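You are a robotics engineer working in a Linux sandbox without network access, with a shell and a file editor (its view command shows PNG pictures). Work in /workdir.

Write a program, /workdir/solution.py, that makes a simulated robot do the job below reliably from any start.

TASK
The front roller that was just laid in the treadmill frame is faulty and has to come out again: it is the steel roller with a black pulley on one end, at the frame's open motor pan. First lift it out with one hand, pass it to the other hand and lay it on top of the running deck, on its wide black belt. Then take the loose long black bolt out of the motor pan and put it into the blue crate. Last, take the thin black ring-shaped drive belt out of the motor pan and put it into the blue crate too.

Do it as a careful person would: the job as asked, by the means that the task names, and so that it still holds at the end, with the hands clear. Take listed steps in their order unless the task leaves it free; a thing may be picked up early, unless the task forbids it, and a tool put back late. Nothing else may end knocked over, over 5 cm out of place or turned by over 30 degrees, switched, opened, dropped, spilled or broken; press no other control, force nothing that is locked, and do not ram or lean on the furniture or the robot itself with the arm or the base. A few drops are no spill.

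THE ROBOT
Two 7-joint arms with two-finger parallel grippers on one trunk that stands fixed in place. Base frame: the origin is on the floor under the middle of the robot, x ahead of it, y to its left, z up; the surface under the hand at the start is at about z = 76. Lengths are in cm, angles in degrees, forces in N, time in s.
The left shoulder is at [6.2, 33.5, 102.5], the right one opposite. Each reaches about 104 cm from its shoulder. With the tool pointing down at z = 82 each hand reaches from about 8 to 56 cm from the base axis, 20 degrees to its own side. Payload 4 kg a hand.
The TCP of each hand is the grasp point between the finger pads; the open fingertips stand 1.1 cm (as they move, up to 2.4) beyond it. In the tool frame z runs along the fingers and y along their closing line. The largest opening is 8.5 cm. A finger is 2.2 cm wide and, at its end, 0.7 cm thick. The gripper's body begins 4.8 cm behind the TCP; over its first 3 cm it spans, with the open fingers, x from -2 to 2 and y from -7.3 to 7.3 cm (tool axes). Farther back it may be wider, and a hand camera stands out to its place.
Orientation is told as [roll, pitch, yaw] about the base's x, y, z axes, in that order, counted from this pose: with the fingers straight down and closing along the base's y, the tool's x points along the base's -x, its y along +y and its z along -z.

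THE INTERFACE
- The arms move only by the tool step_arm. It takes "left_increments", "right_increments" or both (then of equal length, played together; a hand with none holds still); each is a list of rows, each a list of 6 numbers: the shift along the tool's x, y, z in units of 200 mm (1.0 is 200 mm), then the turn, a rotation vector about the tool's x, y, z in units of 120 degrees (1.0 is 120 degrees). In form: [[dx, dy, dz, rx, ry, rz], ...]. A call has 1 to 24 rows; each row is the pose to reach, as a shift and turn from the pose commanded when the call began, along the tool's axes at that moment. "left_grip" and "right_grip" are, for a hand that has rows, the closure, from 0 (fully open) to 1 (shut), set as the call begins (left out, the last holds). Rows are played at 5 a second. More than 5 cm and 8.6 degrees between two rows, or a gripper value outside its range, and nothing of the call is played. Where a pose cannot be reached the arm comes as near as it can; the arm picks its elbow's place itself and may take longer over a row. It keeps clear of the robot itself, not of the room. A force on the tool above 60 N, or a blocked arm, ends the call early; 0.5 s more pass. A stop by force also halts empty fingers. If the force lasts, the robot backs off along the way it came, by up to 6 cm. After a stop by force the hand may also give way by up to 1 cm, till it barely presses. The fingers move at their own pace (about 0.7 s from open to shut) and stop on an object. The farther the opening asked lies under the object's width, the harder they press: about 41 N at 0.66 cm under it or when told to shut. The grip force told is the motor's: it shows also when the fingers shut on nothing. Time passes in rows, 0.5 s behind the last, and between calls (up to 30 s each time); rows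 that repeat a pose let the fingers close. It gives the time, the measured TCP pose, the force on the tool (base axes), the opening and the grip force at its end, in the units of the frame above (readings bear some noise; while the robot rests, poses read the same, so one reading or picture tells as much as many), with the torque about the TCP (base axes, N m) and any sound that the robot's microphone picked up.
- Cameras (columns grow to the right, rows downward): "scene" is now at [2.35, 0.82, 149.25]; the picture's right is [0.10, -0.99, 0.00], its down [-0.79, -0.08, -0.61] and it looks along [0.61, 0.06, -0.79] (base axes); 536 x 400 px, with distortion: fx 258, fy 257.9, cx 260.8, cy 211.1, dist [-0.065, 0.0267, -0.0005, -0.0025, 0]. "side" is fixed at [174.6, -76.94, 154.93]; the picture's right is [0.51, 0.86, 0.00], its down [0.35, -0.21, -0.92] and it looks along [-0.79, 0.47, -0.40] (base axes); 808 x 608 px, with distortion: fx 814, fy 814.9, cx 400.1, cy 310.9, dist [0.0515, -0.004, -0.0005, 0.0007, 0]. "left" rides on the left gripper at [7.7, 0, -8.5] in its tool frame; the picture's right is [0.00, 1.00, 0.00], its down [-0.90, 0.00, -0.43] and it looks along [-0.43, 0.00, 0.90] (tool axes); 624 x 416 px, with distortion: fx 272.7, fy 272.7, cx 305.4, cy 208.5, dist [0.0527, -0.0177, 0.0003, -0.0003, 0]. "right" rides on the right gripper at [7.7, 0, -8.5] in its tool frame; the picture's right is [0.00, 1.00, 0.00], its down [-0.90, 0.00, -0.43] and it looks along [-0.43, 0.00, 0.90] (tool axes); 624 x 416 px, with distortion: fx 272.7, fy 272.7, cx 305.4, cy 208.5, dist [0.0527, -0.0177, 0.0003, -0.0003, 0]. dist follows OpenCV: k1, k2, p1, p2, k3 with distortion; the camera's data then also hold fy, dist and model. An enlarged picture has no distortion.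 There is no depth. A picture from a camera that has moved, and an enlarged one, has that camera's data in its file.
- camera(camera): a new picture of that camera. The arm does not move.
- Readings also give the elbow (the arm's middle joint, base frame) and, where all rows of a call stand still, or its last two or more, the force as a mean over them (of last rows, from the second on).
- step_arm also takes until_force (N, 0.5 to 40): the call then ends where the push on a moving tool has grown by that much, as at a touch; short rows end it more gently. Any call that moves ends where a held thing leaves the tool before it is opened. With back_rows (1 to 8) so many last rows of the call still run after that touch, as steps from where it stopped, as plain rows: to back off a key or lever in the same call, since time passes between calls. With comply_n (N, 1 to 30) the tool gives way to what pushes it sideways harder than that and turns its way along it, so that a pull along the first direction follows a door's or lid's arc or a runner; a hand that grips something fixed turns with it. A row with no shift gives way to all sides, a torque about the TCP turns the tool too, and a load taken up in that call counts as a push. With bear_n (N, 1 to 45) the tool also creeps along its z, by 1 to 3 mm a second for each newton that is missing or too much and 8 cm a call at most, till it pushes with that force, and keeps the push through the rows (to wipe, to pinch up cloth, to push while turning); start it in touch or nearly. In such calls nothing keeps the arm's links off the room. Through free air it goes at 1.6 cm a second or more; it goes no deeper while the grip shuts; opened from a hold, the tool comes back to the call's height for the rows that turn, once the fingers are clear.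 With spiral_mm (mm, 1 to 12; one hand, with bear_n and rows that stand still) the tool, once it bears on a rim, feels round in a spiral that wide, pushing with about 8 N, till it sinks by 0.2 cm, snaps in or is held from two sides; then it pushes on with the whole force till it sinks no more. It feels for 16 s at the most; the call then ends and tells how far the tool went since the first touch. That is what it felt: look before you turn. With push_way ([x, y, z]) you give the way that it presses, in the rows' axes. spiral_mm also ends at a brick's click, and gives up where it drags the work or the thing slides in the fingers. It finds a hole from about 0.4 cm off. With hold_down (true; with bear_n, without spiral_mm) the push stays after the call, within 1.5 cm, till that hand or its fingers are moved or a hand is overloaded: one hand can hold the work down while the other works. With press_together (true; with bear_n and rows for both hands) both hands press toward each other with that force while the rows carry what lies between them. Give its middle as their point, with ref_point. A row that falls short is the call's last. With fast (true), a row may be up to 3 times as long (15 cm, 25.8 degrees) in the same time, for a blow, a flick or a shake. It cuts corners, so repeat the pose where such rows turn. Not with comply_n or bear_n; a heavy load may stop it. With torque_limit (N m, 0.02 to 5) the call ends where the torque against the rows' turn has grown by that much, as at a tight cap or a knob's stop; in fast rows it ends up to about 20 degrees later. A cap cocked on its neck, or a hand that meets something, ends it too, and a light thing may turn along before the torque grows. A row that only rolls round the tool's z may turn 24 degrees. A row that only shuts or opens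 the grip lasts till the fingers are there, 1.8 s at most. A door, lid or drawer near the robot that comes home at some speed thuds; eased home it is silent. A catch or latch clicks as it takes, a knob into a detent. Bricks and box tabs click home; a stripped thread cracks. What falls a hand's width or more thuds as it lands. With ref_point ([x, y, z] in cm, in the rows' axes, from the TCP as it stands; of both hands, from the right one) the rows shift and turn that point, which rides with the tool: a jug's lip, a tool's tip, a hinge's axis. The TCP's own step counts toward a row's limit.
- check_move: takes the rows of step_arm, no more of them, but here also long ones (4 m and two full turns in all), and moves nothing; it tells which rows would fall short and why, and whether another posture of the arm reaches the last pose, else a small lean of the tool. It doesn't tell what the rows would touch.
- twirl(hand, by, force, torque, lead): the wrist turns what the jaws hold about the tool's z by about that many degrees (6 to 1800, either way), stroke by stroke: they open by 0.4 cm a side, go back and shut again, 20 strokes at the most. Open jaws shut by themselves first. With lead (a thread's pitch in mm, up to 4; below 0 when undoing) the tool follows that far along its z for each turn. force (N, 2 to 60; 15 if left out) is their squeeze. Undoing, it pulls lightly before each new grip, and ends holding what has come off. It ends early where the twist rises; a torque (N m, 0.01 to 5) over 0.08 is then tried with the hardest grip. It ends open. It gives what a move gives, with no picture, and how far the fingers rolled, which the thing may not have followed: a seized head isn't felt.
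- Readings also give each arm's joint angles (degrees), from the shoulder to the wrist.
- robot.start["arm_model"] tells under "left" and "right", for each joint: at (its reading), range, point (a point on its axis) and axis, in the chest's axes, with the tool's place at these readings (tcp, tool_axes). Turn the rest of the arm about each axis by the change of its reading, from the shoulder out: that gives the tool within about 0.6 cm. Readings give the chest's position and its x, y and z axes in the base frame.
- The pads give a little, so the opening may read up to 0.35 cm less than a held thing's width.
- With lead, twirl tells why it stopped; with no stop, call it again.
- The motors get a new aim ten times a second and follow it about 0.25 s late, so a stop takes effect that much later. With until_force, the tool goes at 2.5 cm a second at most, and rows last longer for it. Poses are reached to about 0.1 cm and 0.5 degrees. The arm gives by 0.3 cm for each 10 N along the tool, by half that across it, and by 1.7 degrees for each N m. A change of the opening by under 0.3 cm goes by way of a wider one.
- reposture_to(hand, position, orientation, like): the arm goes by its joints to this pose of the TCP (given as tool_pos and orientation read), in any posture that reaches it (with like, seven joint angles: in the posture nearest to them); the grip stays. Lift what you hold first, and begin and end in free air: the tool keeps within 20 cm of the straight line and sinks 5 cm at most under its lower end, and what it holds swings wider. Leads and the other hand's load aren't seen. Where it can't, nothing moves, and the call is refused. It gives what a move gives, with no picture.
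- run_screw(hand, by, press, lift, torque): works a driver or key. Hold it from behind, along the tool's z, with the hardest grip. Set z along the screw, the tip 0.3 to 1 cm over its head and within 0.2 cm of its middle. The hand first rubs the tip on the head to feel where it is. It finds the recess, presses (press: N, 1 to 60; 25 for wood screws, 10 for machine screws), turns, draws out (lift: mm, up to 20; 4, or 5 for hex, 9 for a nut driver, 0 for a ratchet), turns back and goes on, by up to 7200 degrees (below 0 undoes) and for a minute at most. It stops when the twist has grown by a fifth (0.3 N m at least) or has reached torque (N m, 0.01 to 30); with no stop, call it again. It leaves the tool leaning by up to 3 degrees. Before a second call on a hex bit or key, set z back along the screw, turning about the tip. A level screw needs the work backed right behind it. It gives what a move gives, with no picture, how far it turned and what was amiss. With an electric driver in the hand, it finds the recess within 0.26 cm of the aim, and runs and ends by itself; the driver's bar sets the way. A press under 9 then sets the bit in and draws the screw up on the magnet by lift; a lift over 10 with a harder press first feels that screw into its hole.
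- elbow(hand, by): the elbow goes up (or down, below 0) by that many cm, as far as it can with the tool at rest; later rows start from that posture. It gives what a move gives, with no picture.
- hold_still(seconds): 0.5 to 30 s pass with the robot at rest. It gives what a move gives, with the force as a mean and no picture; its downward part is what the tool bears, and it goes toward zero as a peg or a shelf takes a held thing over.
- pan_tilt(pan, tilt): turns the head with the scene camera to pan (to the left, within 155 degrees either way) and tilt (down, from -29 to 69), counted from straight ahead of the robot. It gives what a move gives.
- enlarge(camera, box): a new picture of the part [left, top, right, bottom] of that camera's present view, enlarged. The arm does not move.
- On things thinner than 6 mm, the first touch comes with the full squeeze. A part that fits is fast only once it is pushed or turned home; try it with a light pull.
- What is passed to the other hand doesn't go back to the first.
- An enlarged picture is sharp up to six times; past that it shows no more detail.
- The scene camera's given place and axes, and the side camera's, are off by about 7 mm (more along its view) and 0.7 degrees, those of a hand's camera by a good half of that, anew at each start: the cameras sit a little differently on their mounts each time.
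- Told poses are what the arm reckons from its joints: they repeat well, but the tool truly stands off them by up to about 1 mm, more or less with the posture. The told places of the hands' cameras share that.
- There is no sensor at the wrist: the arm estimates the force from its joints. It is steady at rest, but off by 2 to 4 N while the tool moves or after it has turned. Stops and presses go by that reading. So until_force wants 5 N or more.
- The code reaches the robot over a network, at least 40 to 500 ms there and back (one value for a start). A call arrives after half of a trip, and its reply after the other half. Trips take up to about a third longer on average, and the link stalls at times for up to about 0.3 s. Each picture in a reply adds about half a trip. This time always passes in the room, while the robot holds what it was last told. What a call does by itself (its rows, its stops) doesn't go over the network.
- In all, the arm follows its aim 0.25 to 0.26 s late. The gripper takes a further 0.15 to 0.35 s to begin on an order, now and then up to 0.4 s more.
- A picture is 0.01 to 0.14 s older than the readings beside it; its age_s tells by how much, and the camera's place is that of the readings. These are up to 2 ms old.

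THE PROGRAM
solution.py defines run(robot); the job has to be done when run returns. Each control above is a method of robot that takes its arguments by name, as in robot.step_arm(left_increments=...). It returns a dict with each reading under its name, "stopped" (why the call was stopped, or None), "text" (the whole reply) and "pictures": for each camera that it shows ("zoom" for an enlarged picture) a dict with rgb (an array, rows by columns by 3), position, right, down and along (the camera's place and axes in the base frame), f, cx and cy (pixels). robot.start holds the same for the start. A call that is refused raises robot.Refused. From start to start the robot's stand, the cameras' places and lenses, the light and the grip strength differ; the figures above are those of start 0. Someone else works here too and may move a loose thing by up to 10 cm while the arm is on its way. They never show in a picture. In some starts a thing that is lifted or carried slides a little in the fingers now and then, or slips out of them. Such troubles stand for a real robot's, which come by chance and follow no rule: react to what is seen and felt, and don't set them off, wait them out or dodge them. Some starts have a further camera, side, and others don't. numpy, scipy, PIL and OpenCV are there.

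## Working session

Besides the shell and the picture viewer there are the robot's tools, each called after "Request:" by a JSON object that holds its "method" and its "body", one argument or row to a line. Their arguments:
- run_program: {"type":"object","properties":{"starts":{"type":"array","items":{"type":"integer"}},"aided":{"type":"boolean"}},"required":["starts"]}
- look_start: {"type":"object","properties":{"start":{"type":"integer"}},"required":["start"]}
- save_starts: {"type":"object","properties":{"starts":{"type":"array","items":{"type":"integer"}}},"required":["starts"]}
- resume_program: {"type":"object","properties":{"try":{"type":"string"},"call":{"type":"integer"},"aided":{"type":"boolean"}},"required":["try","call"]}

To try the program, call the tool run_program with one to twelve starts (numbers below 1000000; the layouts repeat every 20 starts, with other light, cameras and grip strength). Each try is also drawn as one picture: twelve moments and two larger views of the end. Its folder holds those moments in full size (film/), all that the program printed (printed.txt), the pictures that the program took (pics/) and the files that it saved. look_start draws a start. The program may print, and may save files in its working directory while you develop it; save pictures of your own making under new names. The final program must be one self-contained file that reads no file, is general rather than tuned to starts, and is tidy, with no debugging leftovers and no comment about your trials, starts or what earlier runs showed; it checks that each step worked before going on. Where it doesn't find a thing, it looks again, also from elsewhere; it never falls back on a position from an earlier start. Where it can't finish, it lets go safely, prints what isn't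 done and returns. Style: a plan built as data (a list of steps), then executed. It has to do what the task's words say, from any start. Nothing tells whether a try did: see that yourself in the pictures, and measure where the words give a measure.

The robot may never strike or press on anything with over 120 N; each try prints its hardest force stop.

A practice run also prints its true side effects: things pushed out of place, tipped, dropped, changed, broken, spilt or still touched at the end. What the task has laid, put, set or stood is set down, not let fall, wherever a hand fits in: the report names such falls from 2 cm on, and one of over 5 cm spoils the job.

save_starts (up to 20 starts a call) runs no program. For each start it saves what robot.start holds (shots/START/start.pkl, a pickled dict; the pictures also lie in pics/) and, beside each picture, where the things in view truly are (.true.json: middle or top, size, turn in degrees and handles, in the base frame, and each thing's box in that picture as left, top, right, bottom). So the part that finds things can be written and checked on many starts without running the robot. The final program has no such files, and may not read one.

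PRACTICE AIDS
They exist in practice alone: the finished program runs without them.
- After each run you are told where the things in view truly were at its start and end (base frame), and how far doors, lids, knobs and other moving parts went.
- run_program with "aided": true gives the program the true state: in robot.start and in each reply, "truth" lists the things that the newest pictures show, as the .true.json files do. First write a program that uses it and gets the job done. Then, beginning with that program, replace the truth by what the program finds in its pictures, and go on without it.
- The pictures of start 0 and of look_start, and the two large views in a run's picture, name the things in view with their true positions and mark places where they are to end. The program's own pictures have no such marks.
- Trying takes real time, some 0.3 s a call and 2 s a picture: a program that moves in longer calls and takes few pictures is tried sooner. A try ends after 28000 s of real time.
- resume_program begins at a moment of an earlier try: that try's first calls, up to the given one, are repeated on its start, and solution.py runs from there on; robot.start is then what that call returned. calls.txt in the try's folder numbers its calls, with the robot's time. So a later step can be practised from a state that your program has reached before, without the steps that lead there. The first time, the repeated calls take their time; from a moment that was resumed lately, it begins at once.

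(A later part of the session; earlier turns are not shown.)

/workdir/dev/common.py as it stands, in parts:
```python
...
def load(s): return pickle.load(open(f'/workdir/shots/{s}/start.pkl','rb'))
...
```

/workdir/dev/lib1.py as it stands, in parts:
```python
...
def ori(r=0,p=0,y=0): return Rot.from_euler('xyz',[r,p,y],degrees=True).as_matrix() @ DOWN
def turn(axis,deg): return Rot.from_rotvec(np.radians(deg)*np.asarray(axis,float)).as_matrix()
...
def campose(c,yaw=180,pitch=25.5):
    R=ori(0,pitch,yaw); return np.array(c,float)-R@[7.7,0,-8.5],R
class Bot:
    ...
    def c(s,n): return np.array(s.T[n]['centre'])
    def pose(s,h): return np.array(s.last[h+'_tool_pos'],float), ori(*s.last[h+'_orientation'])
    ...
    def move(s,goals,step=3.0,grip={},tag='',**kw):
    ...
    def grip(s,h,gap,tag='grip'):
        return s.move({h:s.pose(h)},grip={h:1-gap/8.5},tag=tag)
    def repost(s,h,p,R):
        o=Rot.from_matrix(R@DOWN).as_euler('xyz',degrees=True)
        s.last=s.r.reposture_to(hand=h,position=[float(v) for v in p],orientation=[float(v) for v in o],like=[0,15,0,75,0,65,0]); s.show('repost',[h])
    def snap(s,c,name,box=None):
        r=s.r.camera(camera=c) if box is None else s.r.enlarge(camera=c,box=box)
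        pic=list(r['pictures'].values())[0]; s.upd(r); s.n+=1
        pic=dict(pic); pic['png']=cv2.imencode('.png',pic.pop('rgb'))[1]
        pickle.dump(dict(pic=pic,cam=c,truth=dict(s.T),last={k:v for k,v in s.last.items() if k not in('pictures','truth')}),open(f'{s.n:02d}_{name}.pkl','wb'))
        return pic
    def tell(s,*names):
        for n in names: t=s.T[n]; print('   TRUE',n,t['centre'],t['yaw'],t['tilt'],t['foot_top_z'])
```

```bash
cd /workdir; f(){ sed -e 's/ q \[.*//' -e 's/ T \[[^]]*\]//' -e 's/; the commanded pose now lies on the row.s line, as far along as the tool got//' -e 's/None //' | grep -v "TEXT \[.stopped" | cut -c1-220; }; for s in 3 4 13; do echo == $s; sed -n '9,34p' runs/005_start$s/log.txt | f | grep -v "gap 8.5" | head -14; done; echo; echo == 1; f < runs/005_start1/log.txt | sed -n '39,62p' | grep -v "gap 8.5"
```

```text
== 3
grip 28.6 r [62.84, -22.73, 91.58] [0.1, 4.4, 178.0] F [2.2, 4.8, 2.1] gap 4.17 26.5
 31.9 r [62.89, -22.93, 101.52] [0.3, 4.5, 177.9] F [1.2, 2.3, -14.2] gap 4.09 25.1
 36.7 r [66.99, 2.98, 100.91] [-50.2, -0.2, -179.8] F [0.4, -1.0, -13.4] gap 4.09 24.7
   TRUE front roller [63.0, 4.5, 99.5] -96.0 43 [89.3, 109.7]
   TRUE drive belt [58.3, -31.0, 88.5] -90.0 9 [86.9, 90.1]
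   TRUE roller bolt [48.5, -30.1, 87.3] 0.0 86 [86.3, 88.4]
grip 44.1 l [62.64, 5.27, 102.54] [49.5, 0.3, -179.8] F [-3.3, 10.3, 3.7] gap 0.0 17.1
grip 46.2 r [67.15, 2.52, 100.52] [-49.6, -0.2, -179.2] F [-0.9, 0.0, 0.5] gap 8.48 0.0
 48.6 r [66.95, -6.16, 108.68] [-50.0, 0.1, 179.9] F [0.0, 0.1, 1.6] gap 8.48 0.0
 52.6 l [63.7, 19.0, 100.98] [0.0, 0.1, -173.0] F [-0.5, -0.4, 1.4] gap 0.0 18.9
 52.6 r [56.69, -23.97, 109.08] [0.0, 25.2, 179.8] F [1.9, 2.5, -2.3] gap 8.48 0.0
 59.3 l [65.0, 34.95, 100.92] [-10.0, 1.5, 97.2] F [-2.8, -1.2, 1.2] gap 0.0 19.7
   TRUE front roller [58.2, 16.5, 95.0] -63.0 15 [89.4, 100.5]
 63.9 stopped in row 18 (left hand): the force on the tool changed by as much as was asked l [65.03, 34.99, 94.88] [-10.2, 1.1, 96.8] F [0.0, -0.4, -0.2] gap 0.0 19.2
== 4
grip 29.8 r [67.89, -27.97, 91.5] [0.3, 4.4, 177.7] F [-0.7, -2.2, -1.0] gap 4.16 20.1
 32.5 r [67.97, -27.74, 101.32] [-0.2, 4.8, 178.3] F [-1.9, -0.5, -13.5] gap 4.07 20.1
 36.7 r [67.06, 2.97, 100.85] [-49.5, 0.2, 179.9] F [-3.4, -1.3, -15.8] gap 4.12 19.8
   TRUE front roller [62.3, 6.2, 98.2] -97.0 46 [86.4, 110.0]
   TRUE drive belt [63.3, -36.0, 88.5] -90.0 9 [86.9, 90.1]
   TRUE roller bolt [53.5, -35.1, 87.3] 0.0 86 [86.3, 88.4]
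grip 44.0 l [62.48, 5.01, 102.78] [50.0, 0.0, 180.0] F [0.2, 1.2, -1.2] gap 0.0 16.2
grip 45.7 r [67.32, 2.2, 100.44] [-49.1, -0.5, -179.7] F [-1.3, -0.4, -2.0] gap 8.48 0.1
 48.1 r [66.93, -6.24, 108.73] [-50.0, 0.2, 179.9] F [-1.5, -0.3, -2.7] gap 8.48 0.1
 52.2 l [66.28, 16.55, 100.94] [0.0, 0.0, -173.0] F [0.8, 1.8, -1.1] gap 0.0 16.7
 52.2 r [61.66, -28.9, 109.11] [0.2, 25.3, 179.9] F [0.6, -0.2, -0.7] gap 8.48 0.1
 58.9 l [69.99, 30.01, 101.03] [10.1, -1.1, -83.1] F [0.7, 1.4, 0.9] gap 0.0 16.2
   TRUE front roller [65.3, 11.6, 95.0] 77.0 135 [88.9, 101.2]
 63.6 stopped in row 18 (left hand): the force on the tool changed by as much as was asked l [70.04, 29.94, 94.9] [9.9, -1.1, -83.2] F [-2.3, -0.1, 2.2] gap 0.0 16.0
== 13
grip 31.1 r [67.98, -27.91, 91.44] [0.1, 4.6, 178.1] F [0.3, -2.1, 0.8] gap 4.16 25.4
 34.9 r [67.79, -27.8, 101.48] [0.1, 4.6, 178.1] F [-0.7, 1.0, -12.4] gap 4.08 24.5
 38.2 stopped in row 13 (right hand): the held thing left the tool; the commanded pose is now the measured one r [67.31, -4.78, 102.68] [-37.1, 1.6, 179.5] F [0.3, 2.1, -3.4] gap 0.0 14.0
   TRUE front roller [63.1, 6.1, 94.9] 84.0 104 [89.3, 100.5]
   TRUE drive belt [63.3, -36.0, 88.5] -90.0 9 [86.9, 90.1]
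   TRUE roller bolt [53.5, -35.1, 87.3] 0.0 86 [86.3, 88.4]
grip 49.0 l [62.57, 2.88, 101.16] [50.0, 0.2, 179.8] F [-1.4, -0.4, 0.4] gap 0.0 21.3
 57.9 l [66.1, 16.55, 100.93] [0.2, 0.2, -172.6] F [-1.4, -1.1, 1.9] gap 0.0 21.0
 64.8 l [70.06, 30.02, 101.11] [9.7, -1.2, -83.3] F [-1.5, -0.9, -0.6] gap 0.0 21.0
   TRUE front roller [63.1, 6.1, 94.9] 85.0 105 [89.3, 100.5]
 69.9 stopped in row 18 (left hand): the force on the tool changed by as much as was asked l [70.04, 29.94, 94.9] [10.3, -1.3, -83.5] F [0.0, 0.0, 3.1] gap 0.0 20.9
grip 71.7 l [70.03, 30.04, 94.91] [9.9, -1.2, -82.9] F [1.6, 0.4, 1.6] gap 6.05 0.1
   TRUE front roller [63.1, 6.0, 94.9] 85.0 105 [89.3, 100.5]

== 1
   TRUE roller bolt [53.5, -35.1, 87.3] 0.0 86 [86.3, 88.4]
 92.7 r [53.51, -35.02, 93.32] [0.1, 0.0, -96.9] F [-0.1, -1.8, -0.4] gap 2.95 0.0
 96.9 stopped in row 18 (right hand): the force on the tool changed by as much as was asked r [53.49, -35.05, 89.27] [0.1, 0.0, -96.9] F [1.1, 0.3, 1.7] gap 2.95 0.1
 97.7 r [53.5, -35.05, 89.61] [0.1, 0.0, -96.9] F [1.0, -0.3, -0.4] gap 2.95 0.1
grip 99.1 r [53.5, -35.05, 89.59] [-0.4, -0.1, -96.9] F [0.5, 0.4, -0.2] gap 0.5 37.8
 101.3 r [53.45, -35.14, 96.32] [0.2, 0.0, -96.9] F [1.5, 0.7, -1.3] gap 0.5 37.3
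 104.0 r [66.05, -33.16, 96.04] [0.2, 0.2, -153.0] F [1.3, 0.9, -1.8] gap 0.5 37.4
 107.5 stopped in row 12 (right hand): the force on the tool changed by as much as was asked r [66.13, -33.01, 91.13] [0.0, -0.2, -152.9] F [-1.0, -0.2, 1.9] gap 0.5 36.9
grip 108.7 r [66.05, -33.1, 91.18] [0.0, -0.2, -153.0] F [-0.1, -0.4, 2.4] gap 2.99 0.0
 109.9 r [66.03, -33.07, 98.95] [0.0, -0.2, -152.9] F [0.6, 0.9, -0.7] gap 2.99 0.0
   TRUE drive belt [63.6, -36.5, 88.4] -82.0 9 [86.9, 90.0]
 114.7 r [68.55, -36.54, 94.37] [8.2, 0.0, -89.8] F [-0.7, -0.6, 0.9] gap 2.52 0.0
 118.6 stopped in row 16 (right hand): the force on the tool changed by as much as was asked r [68.61, -36.49, 90.97] [7.6, 0.0, -90.3] F [-0.4, -0.7, 2.5] gap 2.56 0.3
grip 120.0 r [68.93, -36.46, 91.37] [8.5, 0.0, -90.1] F [5.1, -0.6, 4.3] gap 0.76 40.0
 121.6 stopped in row 6 (right hand): the held thing left the tool; the commanded pose is now the measured one r [68.45, -36.45, 94.33] [7.6, 0.3, -90.2] F [-0.2, 1.1, 1.4] gap 0.0 31.7
   TRUE drive belt [63.7, -36.5, 88.4] -81.0 9 [86.9, 90.0]
 126.8 r [59.56, -35.94, 96.84] [8.1, 0.1, 161.4] F [1.0, 1.1, -0.6] gap 0.0 32.2
 130.2 r [59.44, -35.93, 91.0] [8.1, -0.1, 161.9] F [-0.3, 1.0, 1.2] gap 0.0 32.5
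grip 131.3 r [59.45, -35.83, 91.03] [8.1, -0.1, 162.0] F [0.4, -0.6, 1.3] gap 2.48 0.1
 133.9 r [59.65, -35.96, 101.01] [8.1, 0.0, 161.4] F [-0.6, -0.1, 0.4] gap 2.48 0.0
```

```bash
cd /workdir; cat > dev/f.sh <<'E'
sed -e 's/ q \[.*//' -e 's/; the commanded pose now lies on the row.s line, as far along as the tool got//' -e 's/; the commanded pose is now the measured one//' -e 's/the force on the tool changed by as much as was asked/touch/' -e 's/None //' | grep -v "TEXT \[.stopped" | cut -c1-220
E
for s in 1 2 3 4 6 10 13 18; do echo == $s; sh dev/f.sh < runs/005_start$s/log.txt | grep -E "gap 4\.|TRUE front" | head -11 | sed -e 's/\] \[[^]]*\] F/] F/' | awk 'NR==3||NR==4||NR==5||NR==8||NR==9'; sh dev/f.sh < runs/005_start$s/log.txt | grep -A4 -m1 -E "gap 2\.[45]" | tail -4 | head -3| sed -e 's/\] \[[^]]*\] F/] F/' -e 's/ T \[[^]]*\]//'; done
```

```text
== 1
 32.1 r [67.95, -27.86, 101.35] F [0.8, -0.2, -13.9] T [0.05, -0.05, -0.09] gap 4.18 39.6
 36.4 r [66.9, 3.07, 101.03] F [-0.6, -1.8, -13.1] T [0.25, -0.1, -0.08] gap 4.18 38.8
   TRUE front roller [62.4, 3.4, 100.7] -90.0 47 [95.0, 106.5]
 59.7 l [70.13, 30.05, 101.36] F [-2.1, -0.5, -14.4] T [-0.32, -0.51, 0.37] gap 4.07 35.8
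   TRUE front roller [70.1, 30.2, 101.3] -89.0 91 [94.0, 108.6]
 118.6 stopped in row 16 (right hand): touch r [68.61, -36.49, 90.97] F [-0.4, -0.7, 2.5] gap 2.56 0.3
grip 120.0 r [68.93, -36.46, 91.37] F [5.1, -0.6, 4.3] gap 0.76 40.0
 121.6 stopped in row 6 (right hand): the held thing left the tool r [68.45, -36.45, 94.33] F [-0.2, 1.1, 1.4] gap 0.0 31.7
== 2
 35.4 r [62.91, -27.9, 101.46] F [-0.7, -0.6, -15.0] T [0.05, -0.31, -0.1] gap 4.07 26.1
 40.4 r [66.98, 2.99, 100.95] F [-0.7, -1.8, -14.3] T [0.47, -0.24, -0.18] gap 4.07 26.6
   TRUE front roller [62.9, 4.6, 99.6] -96.0 43 [89.3, 109.9]
 67.2 l [64.92, 29.91, 101.15] F [-2.6, 0.2, -11.0] T [-0.27, -0.76, 0.11] gap 4.16 27.3
   TRUE front roller [65.1, 29.6, 100.7] 66.0 100 [91.2, 110.1]
 132.5 r [63.27, -36.05, 90.52] F [2.3, 0.0, -1.2] gap 2.48 0.1
grip 134.1 r [63.26, -36.05, 90.54] F [1.8, 0.2, -0.4] gap 0.67 27.9
 136.3 r [63.35, -35.97, 97.51] F [1.8, -0.2, 0.1] gap 0.67 27.5
== 3
 31.9 r [62.89, -22.93, 101.52] F [1.2, 2.3, -14.2] T [-0.36, -0.23, -0.07] gap 4.09 25.1
 36.7 r [66.99, 2.98, 100.91] F [0.4, -1.0, -13.4] T [0.4, -0.17, 0.03] gap 4.09 24.7
   TRUE front roller [63.0, 4.5, 99.5] -96.0 43 [89.3, 109.7]
   TRUE front roller [58.3, 16.5, 95.0] -63.0 15 [89.4, 100.5]
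 119.0 r [63.28, -30.98, 90.62] F [0.1, 1.3, 0.7] gap 2.44 0.0
grip 120.3 r [63.32, -30.95, 90.85] F [-0.9, 0.8, 4.4] gap 0.0 21.8
 122.3 r [63.28, -31.0, 97.33] F [0.1, 1.2, 0.1] gap 0.0 21.9
== 4
 32.5 r [67.97, -27.74, 101.32] F [-1.9, -0.5, -13.5] T [0.01, -0.49, 0.0] gap 4.07 20.1
 36.7 r [67.06, 2.97, 100.85] F [-3.4, -1.3, -15.8] T [0.43, -0.74, -0.32] gap 4.12 19.8
   TRUE front roller [62.3, 6.2, 98.2] -97.0 46 [86.4, 110.0]
   TRUE front roller [65.3, 11.6, 95.0] 77.0 135 [88.9, 101.2]
 124.8 r [68.73, -35.64, 90.61] F [0.4, -1.6, 1.2] gap 2.52 0.1
grip 126.5 r [68.73, -35.63, 90.71] F [0.5, -1.0, 2.7] gap 0.0 15.3
 128.5 r [68.69, -35.72, 97.43] F [-1.1, -2.4, 0.0] gap 0.0 15.7
== 6
 31.4 r [62.89, -22.77, 101.37] F [-0.8, -1.4, -11.4] T [0.24, -0.36, 0.17] gap 4.16 40.8
 36.3 r [67.08, 2.94, 101.1] F [-1.3, -2.3, -12.3] T [0.29, -0.34, -0.16] gap 4.16 41.0
   TRUE front roller [62.6, 3.2, 101.0] -91.0 48 [95.6, 106.4]
 60.8 l [65.02, 34.95, 101.61] F [0.7, -0.1, -11.3] T [0.27, -0.16, 0.05] gap 4.08 40.6
   TRUE front roller [65.1, 34.8, 101.8] 23.0 111 [95.1, 108.5]
 117.4 r [63.48, -31.13, 90.54] F [0.4, 0.6, 1.1] gap 2.43 0.1
grip 118.8 r [63.48, -31.14, 90.54] F [0.5, 0.6, 1.1] gap 0.68 40.7
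 120.8 r [63.54, -31.05, 97.56] F [-0.6, -1.1, -2.1] gap 0.68 40.8
== 10
 33.3 r [67.95, -12.72, 101.35] F [2.1, -0.4, -13.4] T [0.15, -0.11, -0.13] gap 4.15 39.2
 38.2 r [66.95, 2.92, 101.13] F [3.2, -1.2, -11.5] T [-0.15, -0.31, 0.41] gap 4.15 39.8
   TRUE front roller [62.4, 3.5, 100.7] -90.0 48 [94.9, 106.5]
 63.9 l [70.05, 45.04, 101.56] F [-1.0, -0.2, -10.9] T [0.11, -0.38, 0.06] gap 4.09 36.7
   TRUE front roller [70.1, 45.1, 101.5] 31.0 112 [93.4, 109.5]
 128.2 r [68.3, -20.99, 90.64] F [0.6, 1.5, -0.7] gap 2.52 0.1
grip 129.6 r [68.31, -20.94, 90.79] F [1.1, 1.8, 2.2] gap 0.0 29.7
 131.7 r [68.26, -21.07, 97.33] F [0.4, 0.1, -0.4] gap 0.0 29.2
== 13
 34.9 r [67.79, -27.8, 101.48] F [-0.7, 1.0, -12.4] T [-0.25, -0.39, 0.03] gap 4.08 24.5
   TRUE front roller [63.1, 6.1, 94.9] 84.0 104 [89.3, 100.5]
   TRUE front roller [63.1, 6.1, 94.9] 85.0 105 [89.3, 100.5]
 130.5 r [68.35, -36.0, 90.59] F [0.4, -0.5, -0.1] gap 2.43 0.0
grip 132.1 r [68.38, -35.96, 90.78] F [1.5, -0.7, 2.6] gap 0.0 21.5
 134.2 r [68.28, -35.98, 97.36] F [0.3, 0.3, -0.2] gap 0.0 21.0
== 18
 37.6 r [67.89, -12.76, 101.39] F [-0.7, -2.1, -12.6] T [0.27, -0.44, 0.02] gap 4.08 32.0
 42.7 r [67.03, 2.91, 101.06] F [-1.1, 1.2, -11.1] T [-0.5, -0.4, -0.09] gap 4.08 31.7
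   TRUE front roller [62.9, 4.7, 99.7] -96.0 43 [89.5, 109.8]
 69.1 l [70.09, 45.08, 101.02] F [-0.2, -5.7, -9.2] T [0.93, -0.22, 0.02] gap 4.16 33.7
   TRUE front roller [70.1, 45.4, 100.8] -54.0 81 [91.3, 110.3]
 140.4 r [68.27, -20.99, 90.62] F [0.5, 2.1, 0.6] gap 2.52 0.0
grip 142.2 r [68.32, -20.97, 90.72] F [1.4, 2.1, 1.3] gap 0.0 26.3
 144.4 r [68.26, -21.0, 97.37] F [0.7, 1.9, -1.3] gap 0.0 26.6
```

```bash
cd /workdir; cat > dev/pk.py <<'E'
import pickle,cv2,glob,sys,numpy as np
def rd(f):
    d=pickle.load(open(f,'rb')); d['pic']['rgb']=cv2.imdecode(d['pic'].pop('png'),1); return d
def get(run,name): return [rd(f) for f in sorted(glob.glob(f'{run}/*_{name}.pkl'))]
def mont(ims,cols,w,out='/workdir/dev/z.png'):
    ims=[cv2.resize(im,(w,int(im.shape[0]*w/im.shape[1])),interpolation=cv2.INTER_CUBIC if w>im.shape[1] else cv2.INTER_AREA) for im in ims]
    ims=[i if i.ndim==3 else np.dstack([i]*3) for i in ims]
    h=max(i.shape[0] for i in ims)
    ims=[np.pad(i,((0,h-i.shape[0]),(0,0),(0,0))) for i in ims]
    while len(ims)%cols: ims.append(ims[0]*0)
    cv2.imwrite(out,np.vstack([np.hstack(ims[i:i+cols]) for i in range(0,len(ims),cols)])[:,:,::-1])
E
cd dev; python3 -c "
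from pk import *
r='../runs/005_start'
mont([get(r+s,n)[i]['pic']['rgb'] for s,n,i in [('3','held',0),('3','hand',0),('4','hand',0),('1','belt0',0),('1','belt0',1),('1','bolt0',0),('1','pan1',0),('4','pan1',1),('2','pan1',2)]],3,560)"
```

```text
(no output)
```

View /workdir/dev/z.png

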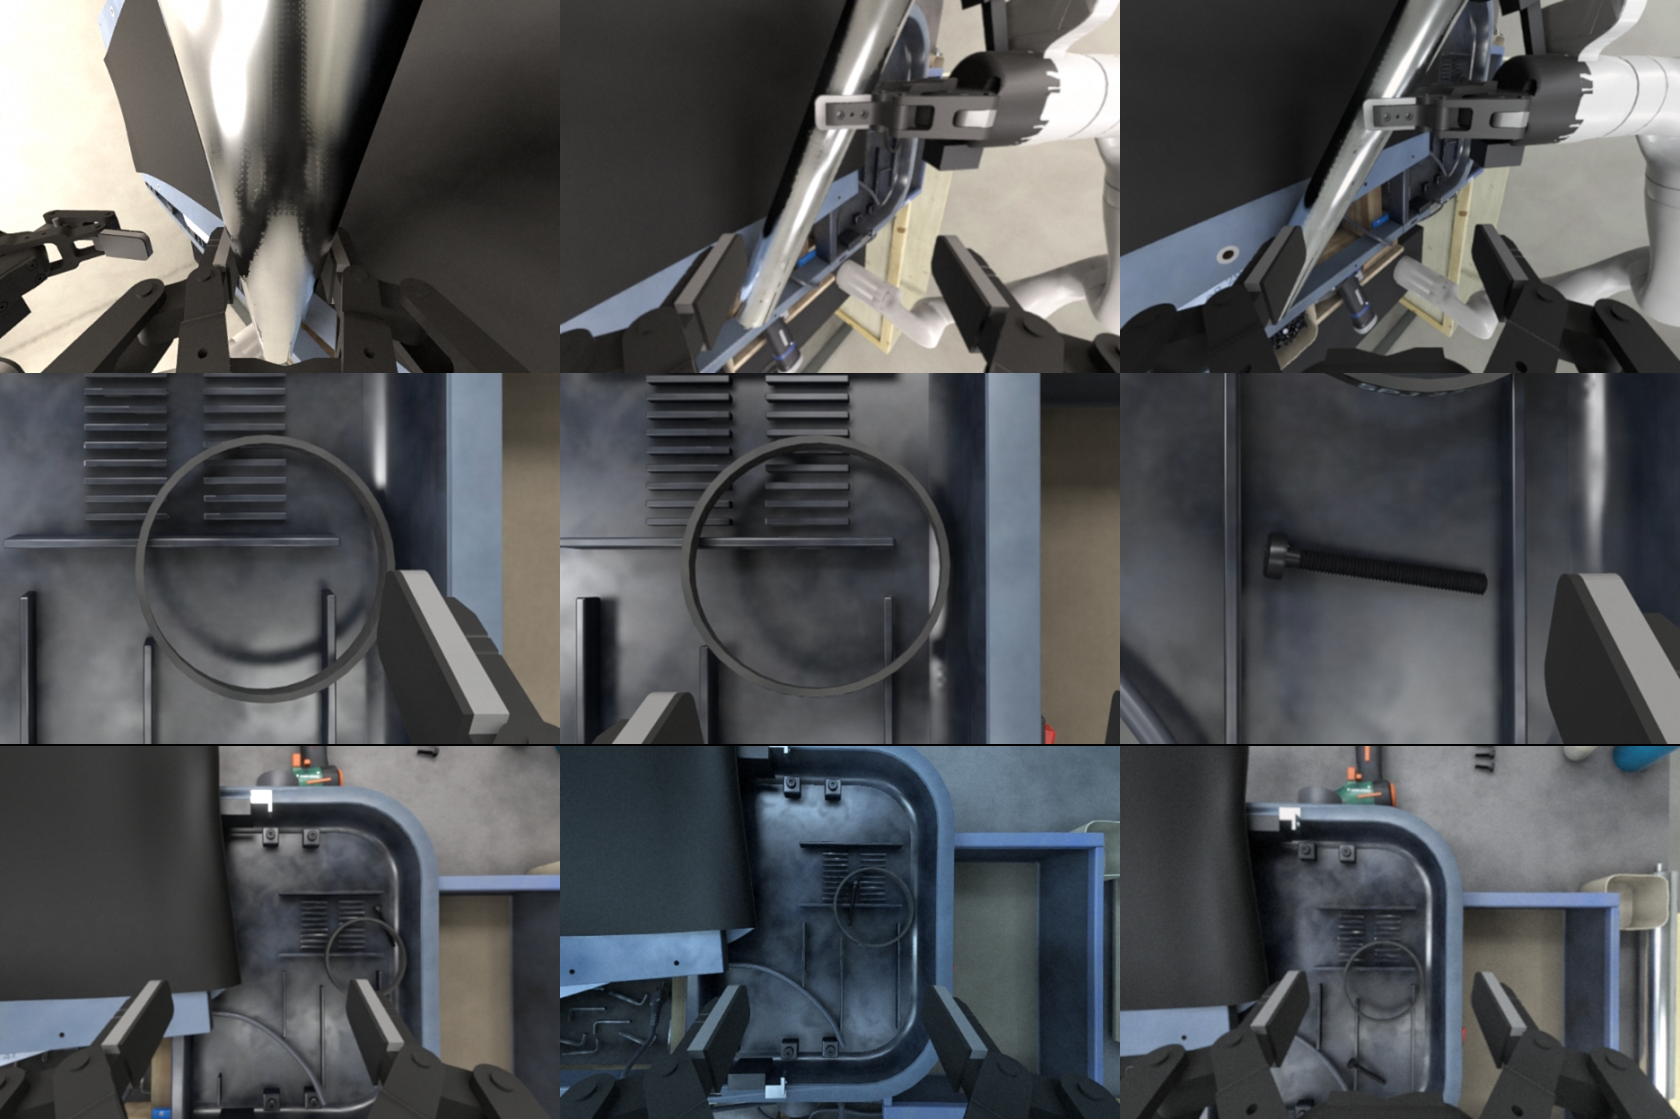

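```bash
cd /workdir; cat > dev/aided3.py <<'E'
def run(robot):
    import sys; out=sys.stdout; sys.stdout=open('log.txt','w')
    try: go(robot)
    finally: sys.stdout.close(); sys.stdout=out
def go(robot):
    b=Bot(robot); A=np.array
    b.repost('left',*campose([62,30,137])); b.repost('right',*campose([62,-28,125]))
    ax=ori(0,4.5,178)[:,0]
    for al,off in [(0,2.2),(0,1.2),(0,3.2),(40,2.2),(40,1.2),(40,3.2),(40,0.4),(40,4.0),(0,0.4)]:
        b.snap('right','x'); c=b.c('front roller'); b.tell('front roller')
        R=ori(0,4.5+al,178); g=c+ax*off-R[:,2]*0.4
        b.move({'right':(g+[0,0,6],R)},grip={'right':1-6/8.5})
        b.move({'right':(g,R)},step=1,until_force=10)
        b.grip('right',0)
        b.move({'right':(g+[0,0,5],R)},step=.7)
        for i in range(2):
            b.snap('right','held'); t=b.T['front roller']; print('RES',al,off,(b.c('front roller')-c).round(1),np.degrees(np.arcsin((np.diff(t['foot_top_z'])-7.2)/41.2)).round(1),t['tilt'],b.last['right_wrist_torque'],b.last['right_contact_force'])
            if i==0: b.last=robot.hold_still(seconds=10)
        b.move({'right':(g,R)},step=.7); b.grip('right',6); b.move({'right':(g+[0,0,6],R)})
E
cat dev/lib1.py dev/aided3.py > solution.py
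```

```text
(no output)
```

Request:
{"method": "run_program", "body": {
  "starts": [4],
  "aided": true
}}

```text
start 4: the program ran to its end; ended at 256 s after 101 calls; force stops 0; side effects: none; picture: runs/006_start4/film.png
truly, at the start (base frame, cm): front roller middle [63.4, -27.7, 90.9], turned -92.0 degrees; running deck middle [73.3, 30.0, 91.2], turned -85.0 degrees; roller bolt middle [53.5, -35.1, 87.3], turned 0.0 degrees; blue parts crate middle [54.8, -52.2, 80.9], turned -90.0 degrees; drive belt middle [63.3, -36.0, 88.5], turned -90.0 degrees; treadmill base frame middle [62.2, 18.5, 87.9], turned -90.0 degrees; motor pan screw middle [45.6, -29.8, 88.0], turned -90.0 degrees; motor pan screw middle [45.4, -24.5, 88.0], turned -90.0 degrees; treadmill plug middle [49.0, -2.1, 79.4], turned -145.0 degrees; red mains switch middle [55.9, -44.9, 88.7], turned to -12.0 degrees (shut -12.0, open 12.0); near transport wheel middle [38.3, -25.5, 85.3], turned to 0.0 degrees (shut 0.0, open 360.0); loose motor cable middle [52.7, -24.4, 87.7]; black hex key middle [53.2, -1.2, 76.2], turned 28.0 degrees; black hex key middle [49.7, 4.9, 76.2], turned -112.0 degrees; black hex key middle [53.3, 7.6, 76.2], turned -96.0 degrees; black hex key middle [54.3, 10.6, 76.2], turned 82.0 degrees
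truly, at the end (base frame, cm): front roller middle [64.9, -27.0, 91.7], turned -94.0 degrees; running deck middle [73.3, 30.0, 91.2], turned -85.0 degrees; roller bolt middle [53.5, -35.1, 87.3], turned 0.0 degrees; blue parts crate middle [54.8, -52.2, 80.9], turned -90.0 degrees; drive belt middle [63.3, -36.0, 88.5], turned -90.0 degrees; loose motor cable middle [52.8, -24.6, 87.7]; motor pan screw middle [45.6, -29.8, 88.0], turned -90.0 degrees; motor pan screw middle [45.4, -24.5, 88.0], turned -90.0 degrees; red mains switch middle [55.9, -44.9, 88.7], turned to -12.0 degrees (shut -12.0, open 12.0); far transport wheel middle [86.7, -25.5, 85.3], turned to 0.0 degrees (shut 0.0, open 360.0); near transport wheel middle [38.3, -25.5, 85.3], turned to 0.0 degrees (shut 0.0, open 360.0); green cordless driver bit middle [89.7, -21.1, 78.7], turned to -0.0 degrees (shut 0.0, open 360.0); green cordless driver direction switch middle [93.6, -30.3, 79.0], slid to 0.4 (shut -0.4, open 0.4); green cordless driver middle [95.7, -30.6, 78.5], turned 90.0 degrees; treadmill plug middle [49.0, -2.1, 79.4], turned -145.0 degrees; black hex key middle [53.2, -1.2, 76.2], turned 28.0 degrees
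truly, parts that move: red mains switch turns from -12 (shut) to 12 (open) degrees: -12 at the start, -12 to -12 on the way, -12 at the end; near transport wheel turns from 0 (shut) to 360 (open) degrees: 0 at the start, 0 to 0 on the way, 0 at the end; blue cordless driver bit turns from 0 (shut) to 360 (open) degrees: -0 at the start, -0 to -0 on the way, -0 at the end; far transport wheel turns from 0 (shut) to 360 (open) degrees: 0 at the start, 0 to 0 on the way, 0 at the end; green cordless driver bit turns from 0 (shut) to 360 (open) degrees: -0 at the start, -0 to -0 on the way, -0 at the end; green cordless driver direction switch slides from -4 (shut) to 4 (open) mm: 4 at the start, 4 to 4 on the way, 4 at the end; green cordless driver trigger slides from 0 (shut) to 7 (open) mm: -0 at the start, -0 to -0 on the way, -0 at the end
```

```bash
cd /workdir; grep -E "RES|TRUE|stopped|TEXT" runs/006_start4/log.txt | sh dev/f.sh
```

```text
   TRUE front roller [63.4, -27.7, 90.9] -92.0 5 [85.8, 96.1]
RES 0 2.2 [0.  0.1 4.9] [4.6] 5 [-0.26, -0.2, -0.05] [-1.0, 1.4, -13.9]
RES 0 2.2 [0.  0.1 4.9] [4.6] 5 [-0.13, 0.01, 0.01] [0.5, 0.3, -14.8]
   TRUE front roller [63.4, -27.7, 90.9] -92.0 4 [85.8, 96.0]
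RES 0 1.2 [0.1 0.2 5. ] [4.] 4 [0.16, 0.0, 0.09] [-1.0, -0.9, -13.4]
RES 0 1.2 [0.1 0.2 5. ] [3.8] 4 [0.16, 0.01, 0.08] [-1.1, -0.9, -13.8]
   TRUE front roller [63.4, -27.7, 90.9] -92.0 4 [85.8, 96.0]
RES 0 3.2 [0.2 0.2 4.9] [7.4] 7 [0.24, -0.26, -0.04] [-0.1, -2.0, -12.4]
RES 0 3.2 [0.2 0.2 4.9] [7.4] 7 [0.05, 0.08, 0.1] [1.8, -0.6, -11.9]
   TRUE front roller [63.4, -27.7, 90.9] -92.0 5 [85.8, 96.1]
RES 40 2.2 [0.2 0.2 4.3] [16.6] 17 [-0.15, 0.06, 0.02] [-0.2, 0.2, -13.3]
RES 40 2.2 [0.2 0.2 4.3] [16.6] 17 [-0.16, 0.29, -0.08] [0.4, 0.7, -11.5]
   TRUE front roller [64.4, -27.6, 91.6] -94.0 11 [84.7, 98.4]
RES 40 1.2 [0.1 0.1 4.9] [10.5] 13 [-0.09, 0.08, 0.08] [-0.1, 0.6, -13.3]
RES 40 1.2 [0.  0.2 5. ] [10.5] 13 [0.15, 0.12, 0.24] [-1.3, -1.3, -12.7]
   TRUE front roller [64.5, -27.6, 91.6] -94.0 13 [84.6, 98.6]
RES 40 3.2 [0.3 0.2 3.8] [22.4] 24 [-0.03, 0.02, 0.01] [-0.2, -0.1, -13.2]
RES 40 3.2 [0.3 0.2 3.8] [22.4] 24 [-0.1, 0.01, -0.15] [-0.5, 1.1, -12.1]
   TRUE front roller [64.7, -27.5, 91.6] -93.0 14 [84.6, 98.6]
RES 40 0.4 [0.  0.2 5. ] [10.2] 14 [0.23, -0.02, 0.14] [-0.7, -1.4, -14.9]
RES 40 0.4 [-0.1  0.2  5. ] [10.2] 14 [0.13, -0.01, 0.02] [-1.3, -0.4, -14.8]
   TRUE front roller [64.9, -27.3, 91.6] -93.0 17 [84.5, 98.8]
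RES 40 4.0 [0.4 0.1 3.6] [21.8] 24 [0.15, -0.08, 0.12] [1.0, -1.1, -13.3]
RES 40 4.0 [0.4 0.1 3.6] [21.8] 24 [0.11, -0.11, 0.08] [0.4, -0.9, -12.8]
   TRUE front roller [64.8, -27.1, 91.7] -94.0 14 [84.7, 98.7]
RES 0 0.4 [0.2 0.1 5.2] [10.9] 15 [-0.11, -0.22, 0.12] [-1.0, 0.0, -13.3]
RES 0 0.4 [0.2 0.1 5.3] [11.2] 15 [-0.01, 0.0, 0.07] [0.3, -0.4, -13.1]
```

```bash
cd /workdir; cat > dev/aided3.py <<'E'
def run(robot):
    import sys; out=sys.stdout; sys.stdout=open('log.txt','w')
    try: go(robot)
    finally: sys.stdout.close(); sys.stdout=out
def go(robot):
    b=Bot(robot); A=np.array
    b.repost('left',*campose([62,30,137])); b.repost('right',*campose([62,-28,125]))
    ax=ori(0,4.5,178)[:,0]
    b.move({'left':(A([60,-6,102.]),turn([1,0,0],-65)@ori(0,0,180))})
    for al,off in [(45,-0.2),(45,-1.2),(45,-2.2),(48,-1.2),(45,-3.2),(45,0.8),(45,-4.5)]:
        b.snap('right','x'); c=b.c('front roller'); b.tell('front roller')
        R=ori(0,4.5+al,178); g=c+ax*off
        b.move({'right':(g+[0,0,6],R)},grip={'right':1-5.6/8.5})
        b.move({'right':(g-[0,0,.6],R)},step=.3,until_force=7); p=b.pose('right')[0]; print('RES touch',(p-g).round(2),b.last['stopped'] is not None,b.last['right_contact_force'])
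        b.grip('right',0); print('RES grip',(b.pose('right')[0]-g).round(2))
        b.move({'right':(p+[0,0,5],R)},step=.7)
        for i in range(2):
            b.snap('left' if i else 'right','held'); t=b.T['front roller']; print('RES',al,off,(b.c('front roller')-c).round(1),np.degrees(np.arcsin((np.diff(t['foot_top_z'])-7.2)/41.2)).round(1),t['tilt'],b.last['right_wrist_torque'],b.last['right_contact_force'])
            if i==0: b.last=robot.hold_still(seconds=10)
        b.move({'right':(p-(b.c('front roller')-c)*[1,1,0],R)},step=.7); b.grip('right',5.6); b.move({'right':(g+[0,0,6],R)})
E
cat dev/lib1.py dev/aided3.py > solution.py
```

```text
(no output)
```

Request:
{"method": "run_program", "body": {
  "starts": [4],
  "aided": true
}}

```text
start 4: the program ran to its end; ended at 212 s after 80 calls; force stops 0; side effects: none; picture: runs/007_start4/film.png
truly, at the start (base frame, cm): front roller middle [63.4, -27.7, 90.9], turned -92.0 degrees; running deck middle [73.3, 30.0, 91.2], turned -85.0 degrees; roller bolt middle [53.5, -35.1, 87.3], turned 0.0 degrees; blue parts crate middle [54.8, -52.2, 80.9], turned -90.0 degrees; drive belt middle [63.3, -36.0, 88.5], turned -90.0 degrees; treadmill base frame middle [62.2, 18.5, 87.9], turned -90.0 degrees; motor pan screw middle [45.6, -29.8, 88.0], turned -90.0 degrees; motor pan screw middle [45.4, -24.5, 88.0], turned -90.0 degrees; treadmill plug middle [49.0, -2.1, 79.4], turned -145.0 degrees; red mains switch middle [55.9, -44.9, 88.7], turned to -12.0 degrees (shut -12.0, open 12.0); near transport wheel middle [38.3, -25.5, 85.3], turned to 0.0 degrees (shut 0.0, open 360.0); loose motor cable middle [52.7, -24.4, 87.7]; black hex key middle [53.2, -1.2, 76.2], turned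 28.0 degrees; black hex key middle [49.7, 4.9, 76.2], turned -112.0 degrees; black hex key middle [53.3, 7.6, 76.2], turned -96.0 degrees; black hex key middle [54.3, 10.6, 76.2], turned 82.0 degrees
truly, at the end (base frame, cm): front roller middle [63.4, -27.7, 90.9], turned -93.0 degrees; running deck middle [73.3, 30.0, 91.2], turned -85.0 degrees; roller bolt middle [53.5, -35.1, 87.3], turned 0.0 degrees; blue parts crate middle [54.8, -52.2, 80.9], turned -90.0 degrees; drive belt middle [63.5, -36.6, 88.4], turned -86.0 degrees; loose motor cable middle [52.8, -24.4, 87.7]; motor pan screw middle [45.6, -29.8, 88.0], turned -90.0 degrees; motor pan screw middle [45.4, -24.5, 88.0], turned -90.0 degrees; red mains switch middle [55.9, -44.9, 88.7], turned to -12.0 degrees (shut -12.0, open 12.0); treadmill base frame middle [62.2, 18.5, 87.9], turned -90.0 degrees; motor pan screw middle [79.6, -24.5, 88.0], turned -90.0 degrees; near transport wheel middle [38.3, -25.5, 85.3], turned to 0.0 degrees (shut 0.0, open 360.0); black hex key middle [53.2, -1.2, 76.2], turned 28.0 degrees; black hex key middle [53.3, 7.6, 76.2], turned -96.0 degrees; mains cord middle [33.5, -27.3, 80.5]; far transport wheel middle [86.7, -25.5, 85.3], turned to 0.0 degrees (shut 0.0, open 360.0)
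truly, parts that move: red mains switch turns from -12 (shut) to 12 (open) degrees: -12 at the start, -12 to -12 on the way, -12 at the end; near transport wheel turns from 0 (shut) to 360 (open) degrees: 0 at the start, 0 to 0 on the way, 0 at the end; blue cordless driver bit turns from 0 (shut) to 360 (open) degrees: -0 at the start, -0 to -0 on the way, -0 at the end; far transport wheel turns from 0 (shut) to 360 (open) degrees: 0 at the start, 0 to 0 on the way, 0 at the end; green cordless driver bit turns from 0 (shut) to 360 (open) degrees: -0 at the start, -0 to -0 on the way, -0 at the end
```

```bash
cd /workdir; grep -E "RES|TRUE|TEXT" runs/007_start4/log.txt | sh dev/f.sh; cd dev; python3 -c "
from pk import *
h=get('../runs/007_start4','held')
mont([h[i]['pic']['rgb'] for i in (2,3,9,13)],2,700)"
```

```text
   TRUE front roller [63.4, -27.7, 90.9] -92.0 5 [85.8, 96.1]
RES touch [ 0.01 -0.1   0.06] True [-0.2, 0.9, 1.7]
RES grip [-0.01 -0.12  0.11]
RES 45 -0.2 [0.  0.  4.8] [3.8] 4 [-0.05, 0.42, 0.02] [0.2, 0.0, -12.6]
RES 45 -0.2 [0.  0.  4.9] [3.8] 4 [-0.05, 0.26, 0.01] [-0.8, 0.6, -13.1]
   TRUE front roller [63.4, -27.7, 90.9] -92.0 5 [85.8, 96.1]
RES touch [-0.01 -0.05  0.06] True [0.9, 0.0, 1.7]
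RES grip [-0.05 -0.11  0.02]
RES 45 -1.2 [0.1 0.2 5.1] [4.7] 5 [0.02, 0.52, 0.01] [-0.1, -0.2, -12.9]
RES 45 -1.2 [0.1 0.1 5.1] [4.7] 5 [0.04, 0.68, -0.07] [0.8, 0.5, -12.5]
   TRUE front roller [63.4, -27.7, 90.9] -92.0 5 [85.8, 96.1]
RES touch [0.   0.01 0.07] True [-0.2, -1.0, 1.7]
RES grip [-0.05 -0.14  0.06]
RES 45 -2.2 [0.1 0.2 5.1] [4.5] 5 [-0.03, 0.43, 0.12] [-1.0, -0.8, -13.2]
RES 45 -2.2 [0.1 0.2 5.1] [4.5] 5 [0.01, 0.49, 0.09] [-0.8, -0.1, -12.9]
   TRUE front roller [63.4, -27.7, 90.9] -92.0 5 [85.7, 96.1]
RES touch [-0.03 -0.01  0.5 ] True [-0.1, 1.4, 2.6]
RES grip [-0.03 -0.14  0.6 ]
RES 48 -1.2 [0.1 0.2 4.9] [4.2] 5 [-0.13, 0.44, -0.15] [-0.2, 0.5, -12.7]
RES 48 -1.2 [0.1 0.2 4.9] [4.2] 5 [-0.23, 0.69, -0.27] [1.5, 2.2, -12.4]
   TRUE front roller [63.4, -27.7, 90.9] -92.0 5 [85.8, 96.1]
RES touch [0.07 0.05 0.05] True [-0.4, 1.0, 0.1]
RES grip [ 0.04 -0.15  0.12]
RES 45 -3.2 [0.  0.4 4.8] [4.] 5 [0.03, 0.53, 0.0] [-0.5, -0.7, -11.4]
RES 45 -3.2 [0.  0.4 4.8] [3.9] 5 [0.21, 0.65, 0.03] [0.1, -1.2, -12.9]
   TRUE front roller [63.4, -27.7, 90.9] -92.0 7 [85.6, 96.3]
RES touch [ 0.06 -0.06 -0.  ] True [1.3, 0.3, 0.9]
RES grip [-0.04 -0.11  0.05]
RES 45 0.8 [0.2 0.1 4.8] [6.4] 10 [0.0, 0.32, -0.02] [1.1, 0.1, -13.1]
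RES 45 0.8 [0.2 0.1 4.8] [6.4] 10 [0.05, 0.32, 0.07] [1.3, -0.3, -13.2]
   TRUE front roller [63.4, -27.7, 90.9] -92.0 10 [85.4, 96.4]
RES touch [ 0.03 -0.13  0.03] True [0.3, 0.1, 0.2]
RES grip [ 0.01 -0.11  0.04]
RES 45 -4.5 [0.  0.  4.9] [5.4] 12 [-0.11, 0.68, -0.01] [-1.4, 0.5, -13.5]
RES 45 -4.5 [0.  0.  4.9] [5.9] 12 [-0.14, 0.87, -0.05] [-0.4, 0.7, -13.5]
```

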